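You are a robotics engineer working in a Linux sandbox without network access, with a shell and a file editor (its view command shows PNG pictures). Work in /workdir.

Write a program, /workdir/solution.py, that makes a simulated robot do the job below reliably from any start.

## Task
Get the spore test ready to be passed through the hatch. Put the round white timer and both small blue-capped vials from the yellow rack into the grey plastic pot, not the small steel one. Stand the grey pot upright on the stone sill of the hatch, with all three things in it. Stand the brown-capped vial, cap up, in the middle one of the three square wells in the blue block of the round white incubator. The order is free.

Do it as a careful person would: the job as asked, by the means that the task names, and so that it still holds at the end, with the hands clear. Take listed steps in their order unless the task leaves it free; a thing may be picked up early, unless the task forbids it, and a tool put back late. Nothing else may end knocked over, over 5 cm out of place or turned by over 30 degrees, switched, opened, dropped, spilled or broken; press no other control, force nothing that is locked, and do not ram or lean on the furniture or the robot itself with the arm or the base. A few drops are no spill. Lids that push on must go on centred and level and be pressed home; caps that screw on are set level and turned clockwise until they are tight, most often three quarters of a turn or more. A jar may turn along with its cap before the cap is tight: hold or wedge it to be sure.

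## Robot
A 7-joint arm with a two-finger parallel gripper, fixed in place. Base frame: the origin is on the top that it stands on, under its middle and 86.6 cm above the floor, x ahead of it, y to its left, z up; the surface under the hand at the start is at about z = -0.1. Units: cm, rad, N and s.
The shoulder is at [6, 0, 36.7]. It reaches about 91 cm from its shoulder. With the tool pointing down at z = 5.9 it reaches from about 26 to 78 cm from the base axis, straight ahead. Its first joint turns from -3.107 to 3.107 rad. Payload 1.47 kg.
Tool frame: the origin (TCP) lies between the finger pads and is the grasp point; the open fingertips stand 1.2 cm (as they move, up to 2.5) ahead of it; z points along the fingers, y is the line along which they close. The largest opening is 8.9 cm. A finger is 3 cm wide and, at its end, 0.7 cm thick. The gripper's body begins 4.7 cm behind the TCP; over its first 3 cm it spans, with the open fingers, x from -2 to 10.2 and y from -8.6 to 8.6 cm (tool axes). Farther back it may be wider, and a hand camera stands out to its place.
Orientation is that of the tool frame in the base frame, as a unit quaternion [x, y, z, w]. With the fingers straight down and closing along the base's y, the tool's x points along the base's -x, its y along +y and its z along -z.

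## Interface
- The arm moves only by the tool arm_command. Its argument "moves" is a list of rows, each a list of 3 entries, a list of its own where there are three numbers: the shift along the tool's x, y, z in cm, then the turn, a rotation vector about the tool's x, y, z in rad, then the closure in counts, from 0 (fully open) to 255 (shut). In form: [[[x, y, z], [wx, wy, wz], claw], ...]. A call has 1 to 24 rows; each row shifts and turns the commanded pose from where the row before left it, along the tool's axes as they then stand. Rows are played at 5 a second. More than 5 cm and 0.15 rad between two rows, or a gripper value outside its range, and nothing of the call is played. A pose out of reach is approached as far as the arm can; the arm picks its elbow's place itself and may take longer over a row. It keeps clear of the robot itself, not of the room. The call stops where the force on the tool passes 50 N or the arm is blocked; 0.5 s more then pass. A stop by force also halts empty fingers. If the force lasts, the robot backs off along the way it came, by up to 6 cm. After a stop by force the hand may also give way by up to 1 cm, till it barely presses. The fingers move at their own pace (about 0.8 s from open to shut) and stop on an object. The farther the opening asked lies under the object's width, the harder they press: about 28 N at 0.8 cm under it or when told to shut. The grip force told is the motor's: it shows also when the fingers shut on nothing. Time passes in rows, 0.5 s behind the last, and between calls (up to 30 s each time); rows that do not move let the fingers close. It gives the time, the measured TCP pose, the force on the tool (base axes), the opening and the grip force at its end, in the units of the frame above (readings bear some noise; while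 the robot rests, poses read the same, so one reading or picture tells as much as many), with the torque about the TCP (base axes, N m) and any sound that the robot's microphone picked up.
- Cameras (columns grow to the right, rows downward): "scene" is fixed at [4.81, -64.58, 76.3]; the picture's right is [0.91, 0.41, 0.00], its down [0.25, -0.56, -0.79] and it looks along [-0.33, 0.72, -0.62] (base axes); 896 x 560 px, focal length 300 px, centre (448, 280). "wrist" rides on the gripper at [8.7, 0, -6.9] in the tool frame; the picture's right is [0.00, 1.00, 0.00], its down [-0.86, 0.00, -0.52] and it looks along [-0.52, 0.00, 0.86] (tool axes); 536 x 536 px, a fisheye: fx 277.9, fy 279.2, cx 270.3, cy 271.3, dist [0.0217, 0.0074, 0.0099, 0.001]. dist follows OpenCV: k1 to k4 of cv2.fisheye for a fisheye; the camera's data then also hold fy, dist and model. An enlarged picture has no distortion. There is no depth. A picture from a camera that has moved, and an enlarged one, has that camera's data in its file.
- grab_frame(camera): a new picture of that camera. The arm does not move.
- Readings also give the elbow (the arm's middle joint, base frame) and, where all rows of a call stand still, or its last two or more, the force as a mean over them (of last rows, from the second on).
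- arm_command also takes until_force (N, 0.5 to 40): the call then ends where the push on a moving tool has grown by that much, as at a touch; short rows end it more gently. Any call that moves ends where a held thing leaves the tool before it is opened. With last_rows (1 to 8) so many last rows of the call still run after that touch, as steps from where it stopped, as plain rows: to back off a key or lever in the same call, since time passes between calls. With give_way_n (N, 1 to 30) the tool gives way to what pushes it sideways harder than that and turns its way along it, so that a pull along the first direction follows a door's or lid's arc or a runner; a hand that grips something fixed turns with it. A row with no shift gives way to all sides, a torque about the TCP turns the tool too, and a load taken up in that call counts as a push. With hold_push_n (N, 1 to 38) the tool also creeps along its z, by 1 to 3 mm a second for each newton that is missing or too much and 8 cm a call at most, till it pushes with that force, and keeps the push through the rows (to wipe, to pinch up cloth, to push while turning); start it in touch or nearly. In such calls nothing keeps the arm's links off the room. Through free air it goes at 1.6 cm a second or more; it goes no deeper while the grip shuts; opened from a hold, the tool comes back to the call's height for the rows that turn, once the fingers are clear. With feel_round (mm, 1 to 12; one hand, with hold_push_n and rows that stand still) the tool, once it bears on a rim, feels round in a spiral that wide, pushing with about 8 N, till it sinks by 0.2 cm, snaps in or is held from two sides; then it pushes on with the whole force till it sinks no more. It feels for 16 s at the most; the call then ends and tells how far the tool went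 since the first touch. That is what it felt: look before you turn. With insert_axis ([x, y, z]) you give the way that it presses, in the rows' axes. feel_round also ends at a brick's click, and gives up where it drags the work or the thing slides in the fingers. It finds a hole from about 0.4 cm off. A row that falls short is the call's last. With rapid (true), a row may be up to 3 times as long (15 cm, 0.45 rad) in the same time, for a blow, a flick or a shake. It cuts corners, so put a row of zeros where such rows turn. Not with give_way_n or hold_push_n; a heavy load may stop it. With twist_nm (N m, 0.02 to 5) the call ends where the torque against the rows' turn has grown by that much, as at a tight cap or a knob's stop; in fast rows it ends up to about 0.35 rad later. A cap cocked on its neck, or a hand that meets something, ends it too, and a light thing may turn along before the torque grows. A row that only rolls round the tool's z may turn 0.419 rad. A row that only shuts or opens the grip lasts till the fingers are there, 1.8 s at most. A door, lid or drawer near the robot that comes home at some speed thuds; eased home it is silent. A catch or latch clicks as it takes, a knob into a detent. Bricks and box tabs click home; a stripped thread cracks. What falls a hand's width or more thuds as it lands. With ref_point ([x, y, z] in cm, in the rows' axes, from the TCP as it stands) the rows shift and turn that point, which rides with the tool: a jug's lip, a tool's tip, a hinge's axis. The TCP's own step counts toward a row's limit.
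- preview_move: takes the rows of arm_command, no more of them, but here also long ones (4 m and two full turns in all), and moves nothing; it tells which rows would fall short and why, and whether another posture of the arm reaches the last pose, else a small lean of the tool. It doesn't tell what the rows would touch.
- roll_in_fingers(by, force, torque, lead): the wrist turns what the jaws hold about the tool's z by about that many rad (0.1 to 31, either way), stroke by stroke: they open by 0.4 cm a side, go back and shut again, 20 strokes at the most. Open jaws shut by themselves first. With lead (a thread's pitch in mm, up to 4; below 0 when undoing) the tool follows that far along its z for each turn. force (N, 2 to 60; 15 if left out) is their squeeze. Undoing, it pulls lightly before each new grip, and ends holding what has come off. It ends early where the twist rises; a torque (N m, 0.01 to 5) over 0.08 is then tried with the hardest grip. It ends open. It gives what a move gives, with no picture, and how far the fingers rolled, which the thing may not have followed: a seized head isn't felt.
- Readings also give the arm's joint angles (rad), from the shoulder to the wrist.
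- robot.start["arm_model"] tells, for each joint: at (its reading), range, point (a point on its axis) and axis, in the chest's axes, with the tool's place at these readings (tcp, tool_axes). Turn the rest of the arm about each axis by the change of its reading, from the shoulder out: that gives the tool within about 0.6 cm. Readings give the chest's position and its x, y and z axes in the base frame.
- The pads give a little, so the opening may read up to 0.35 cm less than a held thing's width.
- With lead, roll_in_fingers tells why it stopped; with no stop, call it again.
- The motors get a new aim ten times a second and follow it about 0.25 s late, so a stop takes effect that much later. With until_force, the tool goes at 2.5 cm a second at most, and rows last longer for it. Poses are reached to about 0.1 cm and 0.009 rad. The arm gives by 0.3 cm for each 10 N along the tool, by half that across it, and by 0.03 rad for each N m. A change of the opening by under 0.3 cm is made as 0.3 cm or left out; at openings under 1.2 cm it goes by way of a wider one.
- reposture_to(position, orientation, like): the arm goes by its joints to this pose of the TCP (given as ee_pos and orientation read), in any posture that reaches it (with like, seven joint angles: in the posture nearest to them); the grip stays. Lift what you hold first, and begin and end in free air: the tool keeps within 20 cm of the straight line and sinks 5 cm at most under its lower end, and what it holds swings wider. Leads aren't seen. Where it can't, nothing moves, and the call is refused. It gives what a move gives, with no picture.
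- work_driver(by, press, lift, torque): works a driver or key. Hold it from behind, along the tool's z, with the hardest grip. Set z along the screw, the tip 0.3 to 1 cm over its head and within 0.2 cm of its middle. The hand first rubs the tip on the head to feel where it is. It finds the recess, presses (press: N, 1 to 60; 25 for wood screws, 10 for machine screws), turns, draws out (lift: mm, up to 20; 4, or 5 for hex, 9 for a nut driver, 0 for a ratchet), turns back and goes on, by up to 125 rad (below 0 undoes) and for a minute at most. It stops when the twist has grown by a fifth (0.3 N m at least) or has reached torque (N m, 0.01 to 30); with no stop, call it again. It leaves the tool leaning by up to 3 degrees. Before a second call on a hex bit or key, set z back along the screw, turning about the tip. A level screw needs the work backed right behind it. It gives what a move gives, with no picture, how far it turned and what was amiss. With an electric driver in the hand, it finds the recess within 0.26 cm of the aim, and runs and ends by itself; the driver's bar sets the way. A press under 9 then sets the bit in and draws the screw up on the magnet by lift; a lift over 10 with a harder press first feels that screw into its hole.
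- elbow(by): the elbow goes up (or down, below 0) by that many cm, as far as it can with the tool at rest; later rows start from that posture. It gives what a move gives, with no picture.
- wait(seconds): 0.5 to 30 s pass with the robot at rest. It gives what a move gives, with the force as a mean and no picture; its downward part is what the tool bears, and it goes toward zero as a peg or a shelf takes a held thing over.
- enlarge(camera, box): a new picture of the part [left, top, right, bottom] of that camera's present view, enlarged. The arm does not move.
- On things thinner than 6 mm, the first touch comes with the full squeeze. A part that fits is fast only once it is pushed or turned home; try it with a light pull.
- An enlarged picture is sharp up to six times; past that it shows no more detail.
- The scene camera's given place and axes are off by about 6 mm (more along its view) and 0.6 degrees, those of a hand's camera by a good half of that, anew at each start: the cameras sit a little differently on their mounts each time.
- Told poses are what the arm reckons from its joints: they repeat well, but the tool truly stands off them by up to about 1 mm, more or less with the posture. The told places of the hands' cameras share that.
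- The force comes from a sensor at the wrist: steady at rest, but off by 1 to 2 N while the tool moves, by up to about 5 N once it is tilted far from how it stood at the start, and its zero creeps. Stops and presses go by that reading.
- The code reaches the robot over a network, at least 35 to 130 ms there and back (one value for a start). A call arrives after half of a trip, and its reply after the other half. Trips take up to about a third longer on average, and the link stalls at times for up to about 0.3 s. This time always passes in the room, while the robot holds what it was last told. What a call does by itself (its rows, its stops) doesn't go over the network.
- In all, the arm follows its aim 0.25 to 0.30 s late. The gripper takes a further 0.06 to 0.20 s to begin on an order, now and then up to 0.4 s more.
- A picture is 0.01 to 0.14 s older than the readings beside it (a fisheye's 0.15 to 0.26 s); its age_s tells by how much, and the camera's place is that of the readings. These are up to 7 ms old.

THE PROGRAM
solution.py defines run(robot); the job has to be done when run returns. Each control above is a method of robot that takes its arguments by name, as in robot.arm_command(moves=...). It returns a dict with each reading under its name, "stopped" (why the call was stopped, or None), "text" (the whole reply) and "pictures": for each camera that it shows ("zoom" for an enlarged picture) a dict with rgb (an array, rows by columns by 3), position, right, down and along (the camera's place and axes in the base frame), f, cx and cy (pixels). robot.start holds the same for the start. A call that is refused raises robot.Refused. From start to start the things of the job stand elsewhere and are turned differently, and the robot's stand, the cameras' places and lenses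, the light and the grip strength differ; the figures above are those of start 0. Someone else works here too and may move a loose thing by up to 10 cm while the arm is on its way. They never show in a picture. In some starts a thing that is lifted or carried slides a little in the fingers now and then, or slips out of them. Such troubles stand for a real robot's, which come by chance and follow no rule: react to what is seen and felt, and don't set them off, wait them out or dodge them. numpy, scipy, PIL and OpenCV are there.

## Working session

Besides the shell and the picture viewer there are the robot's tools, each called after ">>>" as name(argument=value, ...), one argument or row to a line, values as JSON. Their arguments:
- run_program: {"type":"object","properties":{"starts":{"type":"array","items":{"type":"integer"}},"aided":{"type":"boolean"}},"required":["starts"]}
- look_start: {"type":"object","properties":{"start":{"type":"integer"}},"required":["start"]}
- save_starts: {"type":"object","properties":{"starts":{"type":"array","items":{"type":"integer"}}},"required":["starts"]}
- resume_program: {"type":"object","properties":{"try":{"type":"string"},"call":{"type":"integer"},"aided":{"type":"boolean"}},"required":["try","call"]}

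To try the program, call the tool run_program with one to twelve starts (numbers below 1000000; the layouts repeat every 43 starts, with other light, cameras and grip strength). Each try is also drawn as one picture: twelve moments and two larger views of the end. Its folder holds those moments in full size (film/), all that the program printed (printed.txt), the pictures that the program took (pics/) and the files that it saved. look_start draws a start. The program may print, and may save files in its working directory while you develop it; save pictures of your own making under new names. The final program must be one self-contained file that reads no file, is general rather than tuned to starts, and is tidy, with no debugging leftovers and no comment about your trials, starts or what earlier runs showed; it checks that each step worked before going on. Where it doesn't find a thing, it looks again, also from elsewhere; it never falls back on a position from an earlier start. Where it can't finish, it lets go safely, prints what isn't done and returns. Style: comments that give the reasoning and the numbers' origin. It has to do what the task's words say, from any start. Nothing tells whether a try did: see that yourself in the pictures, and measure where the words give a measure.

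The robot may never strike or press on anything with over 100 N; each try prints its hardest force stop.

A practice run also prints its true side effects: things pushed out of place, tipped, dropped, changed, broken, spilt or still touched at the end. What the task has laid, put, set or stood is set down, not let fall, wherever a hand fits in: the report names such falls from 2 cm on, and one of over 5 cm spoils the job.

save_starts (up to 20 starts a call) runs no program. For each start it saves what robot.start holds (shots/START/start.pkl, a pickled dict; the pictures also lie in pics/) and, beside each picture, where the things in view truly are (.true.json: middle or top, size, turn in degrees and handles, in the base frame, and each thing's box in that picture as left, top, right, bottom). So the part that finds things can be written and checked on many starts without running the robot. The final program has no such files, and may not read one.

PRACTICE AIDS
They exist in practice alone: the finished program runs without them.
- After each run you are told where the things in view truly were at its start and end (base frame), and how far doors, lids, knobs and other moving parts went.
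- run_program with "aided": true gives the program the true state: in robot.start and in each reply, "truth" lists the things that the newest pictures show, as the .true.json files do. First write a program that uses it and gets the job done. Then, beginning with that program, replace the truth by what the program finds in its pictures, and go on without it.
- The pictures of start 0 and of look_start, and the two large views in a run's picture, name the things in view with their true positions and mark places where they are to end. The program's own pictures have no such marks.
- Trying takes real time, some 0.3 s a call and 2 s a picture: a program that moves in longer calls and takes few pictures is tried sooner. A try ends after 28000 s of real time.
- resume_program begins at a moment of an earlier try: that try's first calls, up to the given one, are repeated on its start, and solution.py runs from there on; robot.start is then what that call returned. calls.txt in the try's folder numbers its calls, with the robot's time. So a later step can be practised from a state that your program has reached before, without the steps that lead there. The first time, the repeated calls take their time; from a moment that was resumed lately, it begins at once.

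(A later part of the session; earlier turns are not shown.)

```bash
cd /workdir && wc -l src/*.py && cat src/00_head.py src/10_arm.py src/15_things.py
```

```text
   71 src/00_head.py
  137 src/10_arm.py
  226 src/15_things.py
  162 src/20_hand.py
  143 src/30_view.py
  101 src/35_room.py
   75 src/38_fit.py
   82 src/40_find.py
   38 src/45_round.py
  359 src/50_job.py
 1394 total
"""Get the spore test ready for the hatch.

All lengths are in cm and all angles in rad, in the robot's base frame.
"""
import contextlib
import itertools
from collections import Counter, namedtuple

import cv2
import numpy as np
from scipy.ndimage import gaussian_filter1d
from scipy.optimize import least_squares
from scipy.sparse.csgraph import dijkstra
from scipy.spatial.transform import Rotation

UP = np.array([0.0, 0.0, 1.0])

# Sizes of the things, triangulated from enlarged pictures.  Heights count from the foot.
POT_RIM, POT_FOOT, POT_HEIGHT = 6.15, 4.88, 6.02        # outer radii, and the height
POT_WALL, POT_FLOOR = 0.45, 0.35                        # thicknesses, as the fingers feel them
POT_SLOPE = (POT_RIM - POT_FOOT) / POT_HEIGHT
TIMER_RADIUS, TIMER_HEIGHT = 3.1, 6.15
VIAL_LENGTH, CAP_LENGTH, CAP_RADIUS, TUBE_RADIUS = 5.6, 1.6, 0.6, 0.5
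RACK_LENGTH, RACK_WIDTH, RACK_BAR, RACK_TOP, RACK_FLOOR = 26.0, 6.4, 2.7, 3.0, 0.6
RACK_HOLES = 4.2 * (np.arange(6) - 2.5)
BLOCK_LENGTH, BLOCK_WIDTH, BLOCK_TOP, WELL_FLOOR = 7.65, 2.48, 7.0, 4.0
WELL_SIDE, WELL_PITCH = 1.48, 2.6
INCUBATOR_RADIUS = 6.2

# The hatch: heights above the counter, depths from the sill's front edge.
SILL_HEIGHT, SILL_DEPTH, SPLASHBACK, COUNTER_DEPTH = 7.8, 20.3, 2.0, 62.0
HATCH_WIDTH, SASH_HEIGHT, END_WALL = 84.0, 53.5, 52.0
WALL_END = (4.4, -0.7)                                  # where the wall's foot ends, from the jamb


class Trouble(Exception):
    """A step didn't work out; the job looks again and takes it up anew."""


def unit(v):
    return np.asarray(v, float) / np.linalg.norm(v, axis=-1, keepdims=True)


def heading(angle):
    """Level unit vector(s) at this azimuth."""
    angle = np.asarray(angle, float)
    return np.stack([np.cos(angle), np.sin(angle), np.zeros_like(angle)], -1)


def azimuth(v):
    return np.arctan2(v[..., 1], v[..., 0])


def wrap(angle):
    return (angle + np.pi) % (2 * np.pi) - np.pi


def turn(rotation_vector):
    return Rotation.from_rotvec(rotation_vector).as_matrix()


def frame(axis, side):
    """Right-handed axes with z along `axis` and y as near to `side` as can be."""
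    x = unit(np.cross(side, axis))
    return np.column_stack([x, np.cross(axis, x), axis])


def tool_axes(facing, tilt=0.0, lean=0.0):
    """Fingers down and the camera toward azimuth `facing`.  `tilt` swings the fingertips toward
    the camera's side, `lean` swings them along the line on which they close."""
    return Rotation.from_euler("ZYX", [facing, -tilt, np.pi + lean]).as_matrix()


# ---------------------------------------------------------------------------- the arm's shape

CAMERA = np.array([8.7, 0.0, -6.9])                     # the hand camera, in the tool's frame


def fingertip(opening):
    """How far the fingertips stand ahead of the TCP: 1.2 open, 2.5 shut, on 5.5 cm cranks."""
    return np.sqrt(5.5 ** 2 - (opening / 2 - 0.9) ** 2) - 3.0


def hand_balls(opening):
    """The hand as rows of (x, y, z, radius, room wanted round it), in the tool's frame."""
    balls = []
    # A finger is 3 cm wide; it is 0.7 thick at its end and thickens toward the knuckle.
    for back, thick in ((0, 0.7), (1.2, 0.7), (2.4, 1.1), (3.5, 1.6), (4.6, 2.6), (6.0, 4.1)):
        for x, y, side in itertools.product((-1.5, 0, 1.5), (0, thick), (-1, 1)):
            balls.append((x, side * (opening / 2 + y), fingertip(opening) - back, 0, 0.5))
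    for y in (-3.2, 0, 3.2):
        balls += [(0, y, -6.7, 2.1, 1.0), (0, 0.6 * y, -10.5, 3.3, 1.5)]           # body
    balls += [(0, y, -7.0, 1.5, 1.0) for y in (-opening / 2 - 2.7, opening / 2 + 2.7)]  # knuckles
    balls += [(8.7, 0, -7.0, 2.4, 1.5), (6.2, 0, -10.5, 1.2, 1.5),                 # camera, strut
              (-4.2, 0, -11.5, 2.4, 1.5)]                                          # box at the back
    return np.array(balls, float)


class Arm:
    """Kinematics, for many postures at once, from the model that the robot gives."""

    def __init__(self, start):
        model = start["arm_model"]
        chest, axes = np.array(start["chest position"]), np.array(start["chest axes"])
        self.rest, self.range = np.array(model["at"]), np.array(model["range"])
        self.points = np.array(model["point"]) @ axes + chest
        self.axes = unit(np.array(model["axis"]) @ axes)
        self.tcp = np.array(model["tcp"]) @ axes + chest
        self.tool = Rotation.from_matrix((np.array(model["tool_axes"]) @ axes).T).as_matrix()
        self.shoulder = self.points[0]

    def forward(self, q):
        """TCP, tool axes, and a point and the axis of every joint, for postures q (n, 7)."""
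        axes, shift = np.tile(np.eye(3), (len(q), 1, 1)), np.zeros((len(q), 3))
        points, lines = [], []
        for point, axis, angle in zip(self.points, self.axes, (q - self.rest).T):
            points.append(axes @ point + shift)
            lines.append(axes @ axis)
            axes = axes @ turn(np.outer(angle, axis))
            shift = points[-1] - axes @ point
        return axes @ self.tcp + shift, axes @ self.tool, np.stack(points, 1), np.stack(lines, 1)

    def solve(self, place, axes, seed=None):
        """Postures with the elbow up for these poses, and whether each is comfortably reached."""
        if seed is None:
            bearing = azimuth(place - self.shoulder)
            seed = np.tile([0, 0.3, 0, 2.3, 0, 0.5, 0], (len(place), 1))
            seed[:, 0] = bearing
            seed[:, 6] = wrap(bearing - azimuth(np.cross(UP, axes[:, :, 1])))
        q = seed.copy()
        # The spare freedom goes to keeping joints 3 and 5 near zero: the arm stays in one
        # upright plane, and its elbow away from the hatch.
        pull = np.array([0, 0, 1.0, 0, 0.1, 0, 0])
        for _ in range(30):
            tcp, tool, points, lines = self.forward(q)
            twist = Rotation.from_matrix(axes @ tool.transpose(0, 2, 1)).as_rotvec()
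            miss = np.hstack([place - tcp, 20 * twist])         # 20 cm weigh as much as a radian
            jacobian = np.concatenate([np.cross(lines, tcp[:, None] - points), 20 * lines], 2)
            step = np.linalg.solve(jacobian @ jacobian.transpose(0, 2, 1) + np.diag(pull + 0.3),
                                   jacobian @ miss[..., None] - (pull * q)[..., None])[..., 0]
            size = np.abs(step).max(1, keepdims=True)
            if size.max() < 2e-3:
                break
            q = np.clip(q + step * 0.4 / np.maximum(size, 0.4), *self.range.T)
        spare = np.minimum(q - self.range[:, 0], self.range[:, 1] - q).min(1)
        # The arm is stretched out when joint 4 reads 0.4.
        return q, (np.linalg.norm(miss, axis=1) < 0.2) & (spare > 0.06) & (q[:, 3] > 0.65)

    def balls(self, q, hand):
        """The moving parts of the robot as balls: centres (n, m, 3), radii and room wanted."""
        tcp, tool, points, lines = self.forward(q)
        links = [(points[:, 2] - s * lines[:, 2], 6.5) for s in (0, 8)]              # upper arm
        links += [(points[:, 3] + s * lines[:, 3], 5.5) for s in (-4.5, 4.5)]        # elbow
        links += [(points[:, 4] - s * lines[:, 4], 5.3) for s in range(5, 36, 5)]    # forearm
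        links += [(points[:, 5] + s * lines[:, 5], 4.5) for s in (-3, 3)]            # wrist
        links += [(points[:, 6] - s * lines[:, 6], 4.2) for s in (0, 5, 10.5)]       # flange
        centres = np.concatenate([tcp[:, None] + hand[:, :3] @ tool.transpose(0, 2, 1),
                                  np.stack([centre for centre, _ in links], 1)], 1)
        return (centres, np.r_[hand[:, 3], [radius for _, radius in links]],
                np.r_[hand[:, 4], np.full(len(links), 3.0)])


# ---------------------------------------------------------------------------- what is in the way
# An obstacle is a function that gives the distance of points from it (below 0 inside).

def corner_distance(beyond):
    return np.linalg.norm(np.maximum(beyond, 0), axis=-1) + np.minimum(beyond.max(-1), 0)


def box(low, high, origin=(0, 0, 0), yaw=0.0):
    middle, half = np.add(high, low) / 2, np.subtract(high, low) / 2
    axes = turn(yaw * UP)
    return lambda p: corner_distance(np.abs((p - origin) @ axes - middle) - half)


def post(top, radius):
    """An upright cylinder that ends at the point `top`."""
    return lambda p: corner_distance(np.stack(
        [np.linalg.norm(p[..., :2] - top[:2], axis=-1) - radius, p[..., 2] - top[2]], -1))


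# The robot's own stand, in the base frame: the plate, the foot under it, the column and the mast.
STAND = [box((-24, -13.2, 7.0), (13.8, 21.7, 10.0)), post(np.array([0, 0, 7.0]), 12.5),
         post(np.array([6, 0, 11.0]), 6.4), post(np.array([6, 0, 30.0]), 4.8),
         post(np.array([-17, 14, 150.0]), 4.5)]


class Hatch:
    """`corner` lies on the counter's level, under the sill's front edge at the right-hand jamb.
    The hatch's own x runs along the wall to the right, its y into the hatch."""

    def __init__(self, corner, yaw):
        self.corner, self.yaw, self.axes = corner, yaw, turn(yaw * UP)

    def inward(self, p):
        return (p - self.corner) @ self.axes

    def outward(self, p):
        return np.asarray(p, float) @ self.axes.T + self.corner

    def obstacles(self):
        far = 200
        return [box(low, high, self.corner, self.yaw) for low, high in (
            ((-far, -SPLASHBACK, -far), (far, SILL_DEPTH, SILL_HEIGHT)),
            ((0, 0, -far), (far, SILL_DEPTH, far)),
            ((-far, 0, -far), (-HATCH_WIDTH, SILL_DEPTH, far)),
            ((-far, 1, SASH_HEIGHT), (far, 8, far)),
            ((END_WALL, -far, -far), (far, 0, far)))]


# ---------------------------------------------------------------------------- the things

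# How a thing sits in the fingers: its foot and its axis in the tool's frame, the way by which the
# empty fingers leave it, the openings to take, hold and let go with, and what speaks against it.
Grip = namedtuple("Grip", "foot axis way opening closed release cost")
BACK = np.array([0.0, 0.0, -1.0])


def tilted(tilt):
    """Where "up" is in the tool's frame when the tool is tilted by so much."""
    return np.array([np.sin(tilt), 0.0, -np.cos(tilt)])


class Thing:
    """A round thing, placed by the middle of its underside and the direction of its axis."""

    name = ""
    profile = np.zeros((0, 2))      # (height, radius) along its outside
    width = (0, 0)                  # the least and most that the opening reads with it in the grip
    creases = ()                    # the corners of the profile that show as a line all round
    skin = ("plain", [])            # what it looks like at which (height, radius)
    close_up = None                 # the width of an enlarged picture of it, if it needs one

    def __init__(self, foot, axis=UP):
        self.foot, self.axis = np.array(foot, float), unit(axis)

    def placed(self, foot, axis=UP):
        return type(self)(foot, axis)

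    def at(self, height):
        return self.foot + np.multiply.outer(height, self.axis)

    @property
    def middle(self):
        return self.at(self.profile[-1, 0] / 2)

    @property
    def lies(self):
        return self.axis[2] < 0.8

    @property
    def axes(self):
        return frame(self.axis, np.cross(UP, self.axis) + [0, 1e-6, 0])

    def polar(self, p):
        """How far points lie along the axis, and how far from it."""
        height = (p - self.foot) @ self.axis
        return height, np.linalg.norm(p - self.at(height), axis=-1)

    def rings(self, profile=None, count=16):
        round_it = heading(np.arange(count) * 2 * np.pi / count) @ self.axes.T
        return np.vstack([self.at(height) + radius * round_it
                          for height, radius in (self.profile if profile is None else profile)])

    def skin_points(self):
        return self.rings(self.skin[1], 8)

    def distance(self, p):
        height, out = self.polar(p)
        return corner_distance(np.stack([out - np.interp(height, *self.profile.T),
                                         np.maximum(-height, height - self.profile[-1, 0])], -1))

    def moved(self, shift, swing):
        """Turned about its middle by the rotation vector `swing`, and shifted."""
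        swing = turn(swing)
        return self.placed(self.middle + shift + swing @ (self.foot - self.middle), swing @ self.axis)

    def outline(self, eye):
        """Evenly spaced points on the edges that show from `eye`, the direction in which the edge
        runs at each, and the spacing."""
        spacing = self.profile[:, 1].max() / 6
        corners = np.vstack([(0, 0), self.profile, (self.profile[-1, 0], 0)])
        local = (eye - self.foot) @ self.axes
        axes = self.axes @ turn(azimuth(local) * UP)
        # Each band between two corners faces the eye up to some angle on either side.
        rise, growth = np.diff(corners, axis=0).T + [[1e-9], [0]]
        flush = corners[:-1, 1] + growth / rise * (local[2] - corners[:-1, 0])
        facing = np.arccos(np.clip(flush / (np.hypot(*local[:2]) + 1e-9), -1, 1))
        points, runs = [], []
        for k, (height, radius) in enumerate(self.profile):
            first = 0 if k in self.creases else facing[k:k + 2].min()
            arc = np.arange(first + spacing / radius / 2, facing[k:k + 2].max(), spacing / radius)
            points.append(radius * heading(np.r_[arc, -arc]) + height * UP)
            runs.append(heading(np.r_[arc, -arc] + np.pi / 2))
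            if 0 < facing[k + 1] < np.pi:
                shares = np.arange(spacing / 2, rise[k + 1], spacing)[:, None] / rise[k + 1]
                for side in heading([facing[k + 1], -facing[k + 1]]):
                    run = growth[k + 1] * side + rise[k + 1] * UP
                    points.append(radius * side + height * UP + shares * run)
                    runs.append(unit(run) + 0 * shares)
        return self.foot + np.vstack(points) @ axes.T, np.vstack(runs) @ axes.T, spacing

    def tool_poses(self, grip, count=24):
        """The poses of the tool that hold it so: the grip may turn round the thing's axis."""
        spins = turn(np.outer(np.arange(count) * 2 * np.pi / count, UP))
        axes = self.axes @ spins @ frame(grip.axis, [0, 1, 0]).T
        return self.foot - axes @ grip.foot, axes


class Vial(Thing):
    profile = np.array([(0, TUBE_RADIUS), (VIAL_LENGTH - CAP_LENGTH, TUBE_RADIUS),
                        (VIAL_LENGTH - CAP_LENGTH, CAP_RADIUS), (VIAL_LENGTH, CAP_RADIUS)])
    width, creases, close_up = (0.7, 1.5), (2,), 7
    tilts, depth, release = (), 0, 0

    @classmethod
    def under(cls, cap, axis):
        return cls(cap - (VIAL_LENGTH - CAP_LENGTH / 2) * unit(axis), axis)

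    @property
    def cap(self):
        return self.at(VIAL_LENGTH - CAP_LENGTH / 2)

    def grips(self):
        # Asking for 0.6 under the cap's width squeezes with about 17 N, not the full 28.
        tip = fingertip(2 * CAP_RADIUS)
        if self.lies:
            # Across the cap with the pads' lowest corner 0.15 above the counter, and aslant, so
            # that a quarter turn stands the vial up with the hand still above it.
            for tilt, cost in ((1.1, 0), (1.3, 0.1), (-0.8, 0.1)):
                corner = np.array([1.5 * np.sign(tilt), 0, tip])
                cap = corner + 0.42 * tilted(tilt - np.sign(tilt) * np.pi / 2)
                yield Grip(cap - (VIAL_LENGTH - 0.8) * tilted(tilt), tilted(tilt), 6 * BACK, 2.4, 0.6, 2.6, cost)
        else:
            # The fingertips end `depth` under the top of the cap, near their lower corner.
            for rank, tilt in enumerate(self.tilts):
                foot = np.array([-1.1 * np.sin(tilt), 0, tip]) - (VIAL_LENGTH - self.depth) * tilted(tilt)
                yield Grip(foot, tilted(tilt), 6 * tilted(tilt), 3.0, 0.6, self.release, 0.03 * rank)


class BlueVial(Vial):
    """Held high up and let go narrowly: beside the timer the pot is hardly wider than the fingers."""
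    name, skin = "blue-capped vial", ("blue", [(VIAL_LENGTH - 0.1, 0.3)])
    tilts, depth, release = (0.3, 0.0, 0.6, 0.9, -0.3), 1.15, 1.65


class BrownVial(Vial):
    """The incubator may stand so far off that only a tilted hand reaches it."""
    name, skin = "brown-capped vial", ("brown", [(VIAL_LENGTH - 0.3, 0.3)])
    tilts, depth, release = (0.7, 0.85, 0.55, 1.0, 0.3), 1.5, 2.2


class Timer(Thing):
    name, skin = "timer", ("white", [(TIMER_HEIGHT - 0.3, 1.2)])
    profile = np.array([(0, 3.0), (3.5, TIMER_RADIUS), (5.45, 3.02), (TIMER_HEIGHT, 1.8)])
    width, creases = (5.6, 6.7), (1,)

    def grips(self):
        # The pads reach down onto the grey base, so that they don't turn the dial.  The timer sits
        # off their middle: it can then stand at one side of the pot while they stay clear of it.
        tip = fingertip(2 * TIMER_RADIUS)
        if self.lies:
            yield Grip(np.array([0, 0, tip - 0.5]) - 1.9 * tilted(1.0), tilted(1.0), 8 * BACK, 8.0, 0, 7.5, 0)
            return
        for tilt, aside in itertools.product((0, 0.2, -0.2, -0.35), (0.7, -0.7)):
            foot = np.array([aside, 0, tip]) - (2.0 + 1.5 * abs(np.sin(tilt)) + aside * np.sin(tilt)) * tilted(tilt)
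            yield Grip(foot, tilted(tilt), 7.5 * tilted(tilt), 8.0, 0, 6.8, 0.6 * abs(tilt))


class Pot(Thing):
    name, skin = "grey pot", ("plain", [(1, 2), (3, 3), (4, 4.5)])
    profile = np.array([(0, POT_FOOT), (POT_HEIGHT, POT_RIM)])
    width, creases = (0.1, 1.3), (1,)

    def distance(self, p):
        """From its wall, thickened outward so that it can't slip between a finger's test points."""
        height, out = self.polar(p)
        out = out - np.interp(height, *self.profile.T) + POT_WALL
        return corner_distance(np.stack([np.maximum(-out, out - 1.5),
                                         np.maximum(-height, height - POT_HEIGHT)], -1))

    def holds(self, point):
        height, out = self.polar(point)
        return 0 < height < POT_HEIGHT and out < np.interp(height, *self.profile.T)

    def grips(self):
        # It is wider than the hand opens, so the fingers pinch its wall, 2.6 deep and along its slope.
        lean = np.arctan(POT_SLOPE)
        for tilt, side in itertools.product((0, 0.25, -0.25), (1, -1)):
            skew = turn([0, -tilt, 0])
            axis = skew @ [0, -side * np.sin(lean), -np.cos(lean)]
            outward = skew @ [0, side * np.cos(lean), -np.sin(lean)]
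            foot = -0.1 * UP - (POT_RIM - 0.2) * outward - POT_HEIGHT * axis
            yield Grip(foot, axis, 6 * BACK, 2.0, 0, 2.0, abs(tilt))


class SteelPot(Thing):
    name, skin = "steel pot", ("clear", [(3, 3)])
    profile = np.array([(0, 2.9), (4.35, 3.8)])
    creases = (1,)


class Bar:
    """The rack or the incubator's block: `centre` is the middle of its top, `yaw` its direction."""

    def __init__(self, centre, yaw):
        self.centre, self.yaw = np.array(centre, float), yaw


class Block(Bar):
    name, skin, close_up = "incubator's block", ("blue",), 12

    @property
    def middle(self):
        return self.centre

    def skin_points(self):
        spots = itertools.product(WELL_PITCH * np.arange(-1, 1.5, 0.5), (-1, 1), [0])
        return self.centre + np.array(list(spots)) @ turn(self.yaw * UP).T

    def moved(self, shift, swing):
        return Block(self.centre + shift, self.yaw + swing[2])

    def outline(self, eye):
        """The edges of its top and of the three wells, like Thing.outline."""
        spacing, points, runs = 0.2, [], []
        for middle, size in [(0, (BLOCK_LENGTH, BLOCK_WIDTH))] + [(k * WELL_PITCH, (WELL_SIDE,) * 2) for k in (-1, 0, 1)]:
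            for k, side in itertools.product((0, 1), (-0.5, 0.5)):
                run, across = np.eye(3)[[k, 1 - k]]
                steps = np.linspace(spacing - size[k] / 2, size[k] / 2 - spacing, int(size[k] / spacing))[:, None]
                points.append([middle, 0, 0] + side * size[1 - k] * across + steps * run)
                runs.append(run + 0 * steps)
        axes = turn(self.yaw * UP)
        return self.centre + np.vstack(points) @ axes.T, np.vstack(runs) @ axes.T, spacing
```

```bash
cd /workdir && cat src/20_hand.py src/30_view.py src/35_room.py
```

```text
# ---------------------------------------------------------------------------- moving

WIDE_OPEN = 8.88
NO_LOAD = np.zeros((0, 5))
LEAST_ROOM = 0.0
Way = namedtuple("Way", "index stops axes posture merit")


def tightness(centres, radii, wanted, obstacles):
    """For each set of balls, the narrowest gap as a share of the room wanted there (at most 1)."""
    gap = np.min([distance(centres) for distance in obstacles], 0) - radii
    return np.minimum((gap / wanted).min(-1), 1)


class Hand:
    """Long moves go by the joints along a checked route, short ones in straight rows."""

    def __init__(self, robot):
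        self.robot, self.arm = robot, Arm(robot.start)
        self.reading = robot.start
        self.place, self.axes = self.measured()         # the pose last commanded
        self.claw = 0
        self.load = NO_LOAD                             # the held thing as balls, in the tool's frame
        self.level = None                               # the tool's direction that must stay upright

    def measured(self):
        return (np.array(self.reading["ee_pos"]),
                Rotation.from_quat(self.reading["orientation"]).as_matrix())

    @property
    def opening(self):
        return self.reading["opening"]

    @property
    def posture(self):
        return np.array(self.reading["joint angles"])

    def note(self, reply, place, axes):
        """Keeps the readings; gives the reason if the move was cut short."""
        self.reading = reply
        self.place, self.axes = self.measured() if reply["stopped"] else (place, axes)
        return reply["stopped"]

    def settle(self):
        """The arm follows 0.3 s late and a picture is up to 0.26 s old: let both catch up."""
        self.reading = self.robot.wait(seconds=0.5)

    def grip(self, opening):
        self.claw = int(round(np.clip((WIDE_OPEN - opening) / WIDE_OPEN, 0, 1) * 255))
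        reply = self.robot.arm_command(moves=[[[0, 0, 0], [0, 0, 0], self.claw]])
        self.note(reply, self.place, self.axes)

    def slide(self, place, axes=None, speed=8.0, **limits):
        """A straight line at `speed` cm/s.  Gives the reason if it was cut short."""
        place, axes = np.array(place, float), self.axes if axes is None else axes
        shift, swing = place - self.place, Rotation.from_matrix(self.axes.T @ axes).as_rotvec()
        count = int(max(1, np.ceil(np.linalg.norm(shift) * 5 / speed), np.ceil(np.linalg.norm(swing) / 0.08)))
        for first in range(0, count, 24):               # five rows a second, 24 to a call
            rows, at, held = [], self.place, self.axes
            for _ in range(min(24, count - first)):
                rows.append([(shift @ held / count).tolist(), (swing / count).tolist(), self.claw])
                at, held = at + shift / count, held @ turn(swing / count)
            stopped = self.note(self.robot.arm_command(moves=rows, **limits), at, held)
            if stopped:
                return stopped
        return None

    def room(self, q, obstacles, opening, load):
        return tightness(*self.arm.balls(q, np.vstack([hand_balls(opening), load])), obstacles)

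    def best_way(self, stops, axes, cost, obstacles, opening, load=NO_LOAD):
        """Picks one of n ways of straight lines through `stops` (n, k, 3), each with the tool's
        axes (n, 3, 3) fixed.  Gives None if none is in reach and free."""
        # The hand's place is known without the posture, so it sorts out most ways cheaply.
        balls = np.vstack([hand_balls(opening), load])
        lowest = stops[np.arange(len(stops)), stops[..., 2].argmin(1)]
        room = tightness(lowest[:, None] + balls[:, :3] @ axes.transpose(0, 2, 1), *balls[:, 3:].T, obstacles)
        live = np.argsort(cost - room)[:160]
        live = live[room[live] > LEAST_ROOM]
        first = q = None
        for k in range(stops.shape[1]):
            if not len(live):
                return None
            goal, reached = self.arm.solve(stops[live, k], axes[live], q)
            if q is None:
                first = q = goal
            for share in np.linspace(0.2, 1, 5) if k else [1]:
                room[live] = np.minimum(room[live], self.room(q + share * (goal - q), obstacles, opening, load))
            good = reached & (np.abs(goal - q).max(1) < 0.9) & (room[live] > LEAST_ROOM)
            live, first, q = live[good], first[good], goal[good]
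        if not len(live):
            return None
        # Liked best: the arm in one upright plane, and a wrist that needn't turn far.
        merit = (room[live] - cost[live] - np.abs(first) @ [0, 0, 0.2, 0, 0.1, 0, 0.02]
                 - 0.01 * np.abs(first - self.posture).sum(1))
        best = merit.argmax()
        return Way(live[best], stops[live[best]], axes[live[best]], first[best], merit[best])

    def route(self, goal, obstacles):
        """Postures that lead to `goal`, for a move that runs evenly in all joints between them."""
        start = self.posture
        bases = start + np.linspace(0, 1, 4)[:, None] * (goal - start)
        tcp, tool, _, _ = self.arm.forward(bases)
        if self.level is not None:
            tool = turn(np.cross(tool @ self.level, UP)) @ tool
        tcp[:, 2] = max(tcp[0, 2], tcp[-1, 2])
        outward = heading(azimuth(tcp - self.arm.shoulder))
        offsets = list(itertools.product((0, 4, 9), (0, -16, -8, 8)))
        vias, reached = self.arm.solve(np.vstack([tcp + up * UP + out * outward for up, out in offsets]),
                                       np.tile(tool, (len(offsets), 1, 1)), np.tile(bases, (len(offsets), 1)))
        nodes = np.vstack([start, goal, vias[reached]])
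        at_nodes = self.room(nodes, obstacles, self.opening, self.load)
        keep = (at_nodes > 0.3) | (np.arange(len(nodes)) < 2)
        nodes, at_nodes = nodes[keep], at_nodes[keep]
        span = np.linalg.norm((nodes[:, None] - nodes) * [1, 1, 1, 1, 0.5, 0.5, 0.3], axis=-1)
        cost, checked = span + 0.4, set()
        while True:                                     # legs are only checked once they look best
            total, before = dijkstra(cost, indices=0, return_predecessors=True)
            if not total[1] < 500:
                raise Trouble("no free way for the arm")
            path = [1]
            while path[0] != 0:
                path.insert(0, before[path[0]])
            fresh = [leg for leg in zip(path, path[1:]) if leg not in checked]
            if not fresh:
                return nodes[path[1:]]
            for a, b in fresh:
                q = nodes[a] + np.linspace(0, 1, int(8 + 50 * span[a, b]))[:, None] * (nodes[b] - nodes[a])
                room = self.room(q, obstacles, self.opening, self.load).min()
                cost[a, b] += 10 * (1 - room) + 1000 * (room < min(0.3, at_nodes[[a, b]].min() - 0.1))
                if self.level is not None:
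                    slant = np.arccos(np.clip((self.arm.forward(q)[1] @ self.level)[:, 2], -1, 1))
                    cost[a, b] += 40 * max(0, slant.max() - 0.08)
                checked.add((a, b))

    def swing(self, q, pose=None, splits=3):
        """Evenly in all joints to the posture q, in which the tool has `pose`.  The robot only
        keeps to that way while the tool sinks by under 5 cm and strays by under 20, so a leg that
        comes near those limits, or is refused, is taken in halves."""
        shares = np.linspace(0, 1, 21)[:, None]
        postures = self.posture + shares * (q - self.posture)
        path, tools, _, _ = self.arm.forward(postures)
        place, axes = pose or (path[-1], tools[-1])
        stray = np.linalg.norm(path - path[0] - shares * (path[-1] - path[0]), axis=1).max()
        reply = None
        if not splits or (stray < 15 and path[:, 2].min() > path[[0, -1], 2].min() - 3.5):
            with contextlib.suppress(self.robot.Refused):
                reply = self.robot.reposture_to(position=place.tolist(), like=q.tolist(),
                                                orientation=Rotation.from_matrix(axes).as_quat().tolist())
        if reply is None and splits:
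            self.swing(postures[10], None, splits - 1)
            self.swing(q, pose, splits - 1)
        elif reply is None or self.note(reply, place, axes):
            raise Trouble(f"a move didn't get there ({reply['stopped'] if reply else 'refused'})")

    def travel(self, way, obstacles):
        """To the first stop of `way`."""
        for via in self.route(way.posture, obstacles)[:-1]:
            self.swing(via)
        self.swing(way.posture, (way.stops[0], way.axes))


# ---------------------------------------------------------------------------- pictures

def blur(image, sigma):
    return cv2.GaussianBlur(image, (0, 0), sigma)


class View:
    """A picture with its camera.  `fix` corrects the camera's told place and axes (three shifts
    and three turns along its own axes); `screens` are convex sets of points that block the sight."""

    def __init__(self, picture, fix=np.zeros(6), screens=()):
        self.rgb = picture["rgb"]
        self.focal = np.array([picture["f"], picture.get("fy", picture["f"])])
        self.centre = np.array([picture["cx"], picture["cy"]]) - 0.5    # told from a pixel's corner
        self.bend = np.r_[1, picture["dist"]] if picture.get("model") == "fisheye" else None
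        self.told_place = np.array(picture["position"], float)
        self.told_axes = Rotation.from_matrix(
            np.column_stack([picture["right"], picture["down"], picture["along"]])).as_matrix()
        self.correct(fix)

        clear = np.ones(self.rgb.shape[:2], np.uint8)
        if self.bend is not None:                       # the fisheye's corners are dark
            rows, columns = np.indices(clear.shape)
            clear[np.hypot(columns - self.centre[0], rows - self.centre[1]) > 1.14 * self.focal[0]] = 0
        for points in screens:
            outline = np.clip(self.project(points), -1e4, 1e4).astype(np.int32)
            cv2.fillConvexPoly(clear, cv2.convexHull(outline), 0)
        self.clear = cv2.erode(clear, np.ones((5, 5)), borderValue=0).astype(np.float32)

        # In logarithms, shade is a shift of all three colours, and a colour cast a shift of each.
        # Most of any picture here is grey stone, so its paler pixels give the cast.
        self.colour = np.log(self.rgb.astype(np.float32) + 8)
        tint = (self.colour - self.colour.mean(-1, keepdims=True))[::4, ::4][self.clear[::4, ::4] > 0]
        pale = tint[np.ptp(tint, axis=1) < 0.45]
        if len(pale) > 100:
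            self.colour -= np.median(pale, 0)
        self.shade = self.colour.mean(-1)
        self.smooth = blur(self.rgb.astype(np.float32), 0.6)
        self.masks = {"clear": self.clear}

    def correct(self, fix):
        self.place = self.told_place + self.told_axes @ fix[:3]
        self.axes = self.told_axes @ turn(fix[3:6])

    def mask(self, look):
        """Where the picture has this look, from 0 to 1; 0 where the hand hides it."""
        if look not in self.masks:
            self.masks[look] = self.find(look) * self.clear
        return self.masks[look]

    def find(self, look):
        if look == "plain":                             # against the speckled stone's roughness
            fine = blur(np.abs(blur(self.shade, 0.9) - blur(self.shade, 2.5)), 1.2)
            rough = cv2.medianBlur(np.uint8(np.minimum(2000 * fine, 255)), 7).astype(np.float32)
            return np.clip(2 - 3 * rough / max(np.median(rough[self.clear > 0]), 1), 0, 1)
        # Colours go by the log ratios of red, green and blue.  The share of red over green in
        # the warmth is about 0.2 on the rack and 0.5 on the brown cap; the vials' brown middles
        # are far darker than that cap.
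        red, green, blue = cv2.split(blur(self.colour, 0.7))
        warm, light = red - blue, self.shade - np.median(self.shade[self.clear > 0])
        if look == "yellow":
            return (green - blue > 0.55) & (red - green > -0.1) & (red - green < 0.33 * warm)
        if look == "brown":
            return (warm > 0.4) & (red - green > 0.32 * warm) & (red - green < 0.8 * warm) & (light > -1.1)
        if look == "blue":
            return (warm < -0.55) & (red - green < 0.2 * warm)
        if look == "purple":
            return (red - green > 0.15) & (blue - green > 0.35)
        return self.mask("plain") * (light > 0.1) * (np.abs(warm) < 0.35)       # white

    def bent(self, angle):
        return angle * np.polynomial.polynomial.polyval(angle ** 2, self.bend)

    def project(self, points):
        seen = (points - self.place) @ self.axes
        if self.bend is None:
            scale = 1 / np.maximum(seen[..., 2], 1e-3)
        else:
            aside = np.maximum(np.hypot(seen[..., 0], seen[..., 1]), 1e-9)
            scale = self.bent(np.arctan2(aside, seen[..., 2])) / aside
        return seen[..., :2] * scale[..., None] * self.focal + self.centre

    def rays(self, pixels):
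        flat = (pixels - self.centre) / self.focal
        if self.bend is not None:
            aside = np.maximum(np.linalg.norm(flat, axis=-1, keepdims=True), 1e-9)
            angles = np.linspace(0, 1.5, 500)
            flat = flat * np.tan(np.interp(aside, self.bent(angles), angles)) / aside
        return unit(np.concatenate([flat, np.ones_like(flat[..., :1])], -1)) @ self.axes.T

    def onto(self, pixels, height):
        """Where the rays of these pixels meet the level plane at `height`."""
        rays = self.rays(pixels)
        return self.place + rays * (height - self.place[2]) / np.minimum(rays[..., 2:], -1e-3)

    def sample(self, points, *images):
        """The images' values where the points (rows, columns, 3) show; 0 outside the picture."""
        pixels = np.clip(self.project(points), -9, 9999).astype(np.float32)
        return [cv2.remap(image, pixels, None, cv2.INTER_LINEAR) for image in images]


def hand_screens(opening):
    """What the hand hides from its own camera, as convex sets of points in the tool's frame."""
    half, tip = opening / 2, fingertip(opening)
    finger = [(half - 0.1, tip + 0.1), (half + 0.9, tip + 0.1), (half + 1.4, tip - 3.6), (half - 0.1, tip - 3.6)]
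    linkage = [(half - 0.1, tip - 3.0), (half + 1.6, tip - 3.0), (half + 3.8, tip - 6.0), (5.5, -8), (0.8, -5)]
    parts = [[(x, side * y, z) for x in (-1.6, 1.6) for y, z in part]
             for part in (finger, linkage) for side in (-1, 1)]
    body = [(x, y, z) for x, z in ((2.1, -4.7), (2.1, -8), (-2, -4.7)) for y in np.linspace(-5, 5, 7)]
    return [np.array(part, float) for part in parts + [body]]


class Eyes:
    def __init__(self, robot, hand):
        self.robot, self.hand = robot, hand
        self.fix = np.zeros(6)
        self.first, self.first_pose = View(robot.start["pictures"]["wrist"]), hand.measured()

    def view(self, picture, screens):
        place, axes = self.hand.measured()
        return View(picture, self.fix, [place + part @ axes.T for part in hand_screens(self.hand.opening)]
                    + list(screens))

    def snap(self, screens=()):
        self.hand.settle()
        return self.view(self.robot.grab_frame(camera="wrist")["pictures"]["wrist"], screens)

    def zoom(self, point, size, screens=()):
        """An enlarged picture, `size` cm wide at `point`."""
        self.hand.settle()
        place, axes = self.hand.measured()
        # The camera rides on the hand, so the first picture tells where in it the point shows.
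        same = self.first_pose[0] + self.first_pose[1] @ ((point - place) @ axes)
        half = np.clip(self.first.focal[0] * size / 2 / np.linalg.norm(same - self.first.place), 45, 200)
        middle = np.clip(self.first.project(same), half, np.array(self.first.rgb.shape[1::-1]) - half)
        reply = self.robot.enlarge(camera="wrist", box=[int(v) for v in np.r_[middle - half, middle + half]])
        return self.view(reply["pictures"]["zoom"], screens)

    def look(self, point, size, screens=()):
        """Enlarging pays only for small things: a wide box comes out coarser than the fisheye."""
        return self.zoom(point, size, screens) if size else self.snap(screens)


# ---------------------------------------------------------------------------- finding the room

def level_grid(low, high, step, height):
    x, y = np.meshgrid(np.arange(low[0], high[0], step), np.arange(low[1], high[1], step))
    return np.dstack([x, y, np.full_like(x, height)])


def stone_matches(views, counter):
    """Spots of the counter's speckle that two views share, as rows of (view, view, pixel, pixel).
    Laid onto the counter, the views differ only by small shifts."""
    step, half, reach = 0.1, 20, 14                     # patches of 4 cm, sought within 1.4 cm
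    middle = np.mean([view.place for view in views], 0)
    grid = level_grid(middle - 36, middle + 36, step, counter)
    plans = []
    for view in views:
        shade, clear = view.sample(grid, view.shade, view.clear)
        steep = unit(view.place - grid)[..., 2] > 0.55
        coarse = np.abs(blur(shade, 3) - blur(shade, 8))
        even = coarse < 6 * np.median(coarse[steep & (clear > 0.9)])     # no edge of a thing
        usable = cv2.erode(np.uint8(steep & even & (clear > 0.9)), np.ones((2 * half + 1,) * 2), borderValue=0)
        plans.append((np.clip(blur(shade, 1) - blur(shade, 4), -0.12, 0.12), usable))

    def patch(image, row, column, size):
        return image[row - size:row + size + 1, column - size:column + size + 1]

    def vertex(before, at, after):
        return (before - after) / (2 * (before - 2 * at + after) - 1e-9)

    found, spots = [], range(half + reach, len(grid) - half - reach - 1, 35)
    for (a, (plan_a, usable_a)), (b, (plan_b, usable_b)) in itertools.combinations(enumerate(plans), 2):
        for row, column in itertools.product(spots, spots):
            if usable_a[row, column] and usable_b[row, column]:
                match = cv2.matchTemplate(patch(plan_b, row, column, half + reach),
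                                          patch(plan_a, row, column, half), cv2.TM_CCOEFF_NORMED)
                _, best, _, (x, y) = cv2.minMaxLoc(match)
                if best > 0.55 and 0 < x < 2 * reach and 0 < y < 2 * reach:
                    shift = np.array([x - reach + vertex(*match[y, x - 1:x + 2]),
                                      y - reach + vertex(*match[y - 1:y + 2, x]), 0])
                    spot = grid[row, column]
                    found.append([a, b, *views[a].project(spot), *views[b].project(spot + step * shift)])
    return np.array(found)


def calibrate(views):
    """The hand camera's true mount (see View.correct) and the counter's height: those for which
    all views put each speckle in the same place.  Gives None if the views share too few."""
    # Each view has a small error of its own, as the tool stands up to 1 mm off its told pose.
    own_error = np.array([0.04, 0.04, 0.04, 0.002, 0.002, 0.002])
    height = np.mean([view.place[2] for view in views])
    guess = np.zeros(7 + 6 * len(views))                # the robot stands on the counter
    for _ in range(2):
        matches = stone_matches(views, guess[6])
        if len(matches) < 40:
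            return None
        which = matches[:, :2].astype(int)
        sights = np.array([[views[k].rays(pixel) @ views[k].axes for k, pixel in zip(pair, row[2:].reshape(2, 2))]
                           for pair, row in zip(which, matches)])

        def misses(guess):
            for view, own in zip(views, guess[7:].reshape(-1, 6)):
                view.correct(guess[:6] + own * own_error)
            places = np.array([view.place for view in views])[which]
            rays = (np.array([view.axes for view in views])[which] @ sights[..., None])[..., 0]
            spots = places + rays * (guess[6] - places[..., 2:]) / rays[..., 2:]
            apart = (spots[:, 0] - spots[:, 1])[:, :2] / (height - guess[6])
            return np.r_[apart.ravel() / 0.002, 0.5 * guess[7:]]        # a match is good to 0.001 rad

        guess = least_squares(misses, guess, loss="cauchy", x_scale="jac").x
        misses(guess)
    return guess[:6], guess[6]


def find_hatch(views, counter, bearing):
    """At the sill's height the pale wall meets the dark splashback in one straight line, from the
    room's corner to the hatch.  Its direction and its end place the hatch."""
    step, size = 0.25, 640
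    middle = np.mean([view.place for view in views], 0)
    grid = level_grid(middle - size * step / 2, middle + size * step / 2 - 1e-6, step, counter + SILL_HEIGHT)
    rise, count = np.zeros((2, size, size), np.float32), 0.5
    for view in views:
        shade, clear = view.sample(grid, view.shade, view.clear)
        clear = cv2.erode(clear, np.ones((9, 9)))
        wall, = view.sample(grid + 2.5 * UP, view.mask("plain"))
        rise += clear * wall * np.tanh(np.array(np.gradient(blur(shade, 2))) / 0.1)     # a step of about 0.5
        count = count + clear
    rise /= count

    # The line is there along the wall and missing along the sill.
    along = np.arange(-12, END_WALL - 4, step)
    pattern = np.float32([np.where(along > WALL_END[0], 1, -1) / (along > WALL_END[0]).sum()])
    best, best_score = None, 0.2
    for yaw in bearing + np.arange(-0.7, 0.7, 0.007):
        warp = cv2.getRotationMatrix2D((size / 2, size / 2), np.degrees(yaw), 1)
        across = cv2.warpAffine(cv2.addWeighted(rise[0], np.cos(yaw), rise[1], -np.sin(yaw), 0), warp, (size, size))
        _, score, _, (x, y) = cv2.minMaxLoc(cv2.matchTemplate(np.maximum(across, 0), pattern, cv2.TM_CCORR))
        if score > best_score:
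            corner = [(x - size / 2) * step - along[0], (y - size / 2) * step - WALL_END[1], 0]
            best, best_score = Hatch(np.r_[middle[:2], counter] + turn(yaw * UP) @ corner, yaw), score
    return best
```

```bash
cd /workdir && cat src/38_fit.py src/40_find.py src/45_round.py
```

```text
# ---------------------------------------------------------------------------- fitting outlines

STRIP = 20                                              # samples to either side of an outline
SCATTER = np.random.default_rng(0).normal(size=(1500, 6))


def shown(view, points, hiders):
    """Which of the points are in the picture, and hidden neither by the hand nor by an obstacle."""
    sights = points + unit(view.place - points) * np.geomspace(0.2, 12, 16)[:, None, None]
    clear = view.sample(points[None], view.clear)[0][0] > 0.9
    return np.all([clear] + [distance(sights).min(0) > -0.03 for distance in hiders], 0)


def edge_strips(thing, view, reach, hiders):
    """Looks for edges across the thing's outline, up to `reach` to either side.  Gives the
    outline's points, the step from sample to sample at each, and the edges' strengths (0 to 1)."""
    points, runs, spacing = thing.outline(view.place)
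    visible = shown(view, points, hiders)
    if visible.sum() < 5:
        return np.zeros((0, 3)), np.zeros((0, 3)), np.zeros((0, 2 * STRIP + 1))
    points, runs = points[visible], runs[visible]
    pixel = np.linalg.norm(view.place - thing.middle) / view.focal[0]
    step = max(reach, 6 * pixel) / STRIP
    steps = step * unit(np.cross(runs, view.place - points))
    # Averaging along the outline evens out the stone's speckle.
    strips = [view.sample(points[:, None] + share * spacing * runs[:, None]
                          + np.arange(-STRIP, STRIP + 1)[:, None] * steps[:, None], view.smooth)[0]
              for share in np.linspace(-0.7, 0.7, 7)]
    strips, width = np.mean(strips, 0), max(1.3, 0.6 * pixel / step)
    edges = np.linalg.norm(gaussian_filter1d(strips, width, axis=1, order=1, mode="nearest"), axis=-1)
    edges *= 2.5 * width / (strips.mean((1, 2))[:, None] + 25)          # now a step's contrast
    return points, steps, edges / (edges.max(1, keepdims=True) + 0.08)


def fit(thing, views, doubt, hiders=(), rounds=4):
    """Moves the thing onto the edges in the views.  `doubt` tells how far it may be off: three
    shifts and three turns.  Gives it with the mean strength of the edges on its outline."""
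    doubt, gone = np.array(doubt, float), np.zeros(6)
    lever = np.linalg.norm(thing.outline(views[0].place)[0] - thing.middle, axis=1).mean()
    widest = max(doubt[:3].max(), lever * doubt[3:].max())
    for scale in 0.45 ** np.arange(rounds + 1):
        own = [thing.distance] if isinstance(thing, Vial) else []        # the cap hides the tube
        points, steps, edges = (np.concatenate(part) for part in zip(
            *[edge_strips(thing, view, 1.3 * scale * widest, [*hiders, *own]) for view in views]))
        if len(points) < 12:
            return thing, 0
        if scale < 1.1 * 0.45 ** rounds:
            return thing, edges[:, STRIP].mean()
        # For small moves, each point of the outline slides along its strip in proportion.
        slides = np.hstack([steps, np.cross(points - thing.middle, steps)]) / (steps ** 2).sum(1, keepdims=True)
        move = np.zeros(6)
        for spread in (0.55, 0.25, 0.1):
            tries = np.vstack([move, move + spread * scale * doubt * SCATTER])
            hits = np.clip(np.rint(tries @ slides.T + STRIP), 0, 2 * STRIP).astype(int)
            strain = (((gone + tries) / np.maximum(doubt, 1e-9)) ** 2).sum(1)
            move = tries[(edges[np.arange(len(edges)), hits].mean(1) - 0.015 * strain).argmax()]
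        thing, gone = thing.moved(move[:3], move[3:]), gone + move


def recognise(guesses, views, doubt, hiders=()):
    """The best fit from these guesses that has the thing's outline and its skin, or None.  Fitted
    to bare stone, an outline scores up to 0.39; on its thing it scores 0.46 and more."""
    best, best_score = None, 0.42
    for guess in guesses if views else ():
        thing, score = fit(guess, views, doubt, hiders)
        points = thing.skin_points()
        skin = np.concatenate([view.sample(points[None], view.mask(thing.skin[0]))[0][0][shown(view, points, hiders)]
                               for view in views])
        DEBUG.append((score, skin.mean() if len(skin) else -1))
        if score > best_score and skin.sum() > 0.2 * len(skin):
            best, best_score = thing, score
    return best
DEBUG=[]


# ---------------------------------------------------------------------------- finding by colour

def blobs(mask, least):
    """The pixels (column, row) of each patch of at least so many."""
    count, labels, stats, _ = cv2.connectedComponentsWithStats(np.uint8(mask))
    for k in 1 + np.flatnonzero(stats[1:, cv2.CC_STAT_AREA] >= least):
        left, top, width, height = stats[k, :4]
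        yield np.argwhere(labels[top:top + height, left:left + width] == k)[:, ::-1] + [left, top]


def rectangle(points):
    """The middle, the short side and the long side of the least rectangle round level points."""
    corners = cv2.boxPoints(cv2.minAreaRect(points[:, :2].astype(np.float32)))
    return corners.mean(0), *sorted(np.diff(corners[:3], axis=0), key=np.linalg.norm)


def find_rack(views, counter):
    """The yellow patch that, laid onto the counter, comes closest to the rack's size."""
    best, least = None, np.inf
    for view in views:
        for pixels in blobs(cv2.morphologyEx(view.mask("yellow"), cv2.MORPH_CLOSE, np.ones((3, 3))), 150):
            middle, short, long = rectangle(view.onto(pixels, counter + RACK_FLOOR))
            centre = np.r_[middle, counter + RACK_TOP]
            misfit = abs(np.linalg.norm(long) - RACK_LENGTH) + 2 * abs(np.linalg.norm(short) - RACK_WIDTH)
            if misfit < min(least, 22) and 20 < np.linalg.norm(centre) < 90:
                best, least = Bar(centre, azimuth(long)), misfit
    return best


def find_block(views, hatch, hiders):
    """Blue that all views put in one place at the block's height gives the first guess."""
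    step = 0.2
    grid = hatch.outward(level_grid((-HATCH_WIDTH, -COUNTER_DEPTH), (END_WALL, 0), step, BLOCK_TOP))
    blue, seen = np.sum([view.sample(grid, view.mask("blue"), view.clear) for view in views], 0)
    guesses = []
    for cells in blobs(cv2.morphologyEx(np.uint8(blue > 0.6 * seen + 0.1), cv2.MORPH_CLOSE, np.ones((7, 7))),
                       0.4 * BLOCK_LENGTH * BLOCK_WIDTH / step ** 2):
        centre, _, long = rectangle(grid[cells[:, 1], cells[:, 0]])
        guesses.append(Block(np.r_[centre, grid[0, 0, 2]], azimuth(long)))
    return recognise(guesses, views, (1, 1, 0.3, 0, 0, 0.2), hiders)


def find_spots(views, look, hatch, hiders):
    """Patches of this colour and about a cap's size, placed in space, the surest first.  Each
    patch goes to that point on its ray where most views show the colour."""
    heights = hatch.corner[2] + np.arange(CAP_RADIUS, SILL_HEIGHT + POT_HEIGHT + 1, 0.15)
    masks = [blur(view.mask(look), 1) for view in views]
    found = []
    for view in views:
        for pixels in blobs(view.mask(look), 6):
            points = view.onto(pixels.mean(0), heights[:, None])
            area = len(pixels) * (np.linalg.norm(points - view.place, axis=1) / view.focal[0]) ** 2
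            x, y, _ = hatch.inward(points).T
            points = points[(0.12 < area) & (area < 6) & (-HATCH_WIDTH < x) & (x < END_WALL)
                            & (-COUNTER_DEPTH < y) & (y < SILL_DEPTH) & shown(view, points, hiders)]
            if len(points):
                hits = [other.sample(points[None], mask)[0][0] for other, mask in zip(views, masks)]
                votes = sum(hit - 0.4 * (1 - hit) * shown(other, points, hiders) for other, hit in zip(views, hits))
                # Seen from one place only, it is taken to lie as low as it can.
                best = np.flatnonzero(votes > votes.max() - 0.15)
                pick = best[0] if votes.max() < 1.3 else best[len(best) // 2]
                found.append((votes[pick] * min(area[pick], 1) ** 0.5, points[pick]))
    spots = []
    for votes, point in sorted(found, key=lambda spot: -spot[0]):
        if votes > 0.2 and all(np.linalg.norm(point - other) > 1.15 for _, other in spots):
            spots.append((votes, point))
    return spots


def fit_vial(kind, views, near, hatch, hiders):
    """The vial whose cap is within 3 cm of `near`, from close views.  It may stand; if it lies
    or leans, its purple end tells which way."""
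    caps = [cap for _, cap in find_spots(views, kind.skin[0], hatch, hiders) if np.linalg.norm(cap - near) < 3]
    ends = [end for _, end in find_spots(views, "purple", hatch, hiders)]
    guesses = [kind.under(cap, axis) for cap in caps[:2]
               for axis in [UP] + [cap - end for end in ends if 2.5 < np.linalg.norm(cap - end) < 5.2][:2]]
    vial = recognise(guesses, views, (0.4, 0.4, 0.5, 0.12, 0.12, 0.12), hiders)
    if vial and vial.axis[2] > np.cos(0.1):             # it can't rest at so small a slant
        return recognise([kind.under(vial.cap, UP)], views, (0.15, 0.15, 0.15, 0, 0, 0), hiders)
    return vial


# ---------------------------------------------------------------------------- finding by shape

def ring_votes(views, grid, step, radius):
    """For each point of a level grid, how well the views show a circle of `radius` round it with
    something smooth inside.  The speckle's edges point all ways, so their votes cancel."""
    span = np.arange(-int(radius / step) - 3, int(radius / step) + 4) * step
    spot = span + 1j * span[:, None] + 1e-9
    ring, disc = np.exp(-((np.abs(spot) - radius) / step) ** 2), 1.0 * (np.abs(spot) < radius - 0.9)
    ring, disc, double = ring / ring.sum(), disc / disc.sum(), (spot / np.abs(spot)) ** 2
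    field, smooth, seen = 0, 0, 0
    for view in views:
        shade, clear, plain = view.sample(grid, view.shade, view.clear, view.mask("plain"))
        clear = cv2.erode(clear, np.ones((5, 5)))
        down, right = np.gradient(blur(shade, 1))
        field = field + clear * (right + 1j * down) ** 2 / (right ** 2 + down ** 2 + 0.03 ** 2)
        smooth, seen = smooth + clear * plain, seen + clear
    votes = cv2.filter2D(field.real, -1, ring * double.real) + cv2.filter2D(field.imag, -1, ring * double.imag)
    return (votes / (cv2.filter2D(seen, -1, ring) + 0.7)
            + 0.2 * cv2.filter2D(smooth, -1, disc) / (cv2.filter2D(seen, -1, disc) + 0.3))


def find_standing(kind, views, hatch, hiders):
    """A round thing that stands on the counter or the sill, by its widest circle near the top."""
    step, (height, radius) = 0.25, kind.profile[min(2, len(kind.profile) - 1)]
    found = []
    for level, near, far in ((0, -COUNTER_DEPTH, 0), (SILL_HEIGHT, -SPLASHBACK, SILL_DEPTH)):
        grid = hatch.outward(level_grid((-HATCH_WIDTH, near - radius), (END_WALL, far + radius), step, level + height))
        votes = ring_votes(views, grid, step, radius)
        peaks = (votes == cv2.dilate(votes, np.ones((13, 13)))) & (votes > 0.2)
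        for vote, top in zip(votes[peaks], grid[peaks]):
            thing = kind(top - height * UP)
            core = thing.rings([(height / 2, 0.6 * radius)])
            if near < hatch.inward(top)[1] < far and all(distance(core).min() > 0 for distance in hiders):
                found.append((vote, thing))
    guesses = [thing for _, thing in sorted(found, key=lambda guess: -guess[0])[:4]]
    return recognise(guesses, views, (0.7, 0.7, 0.4, 0, 0, 0), hiders)
```

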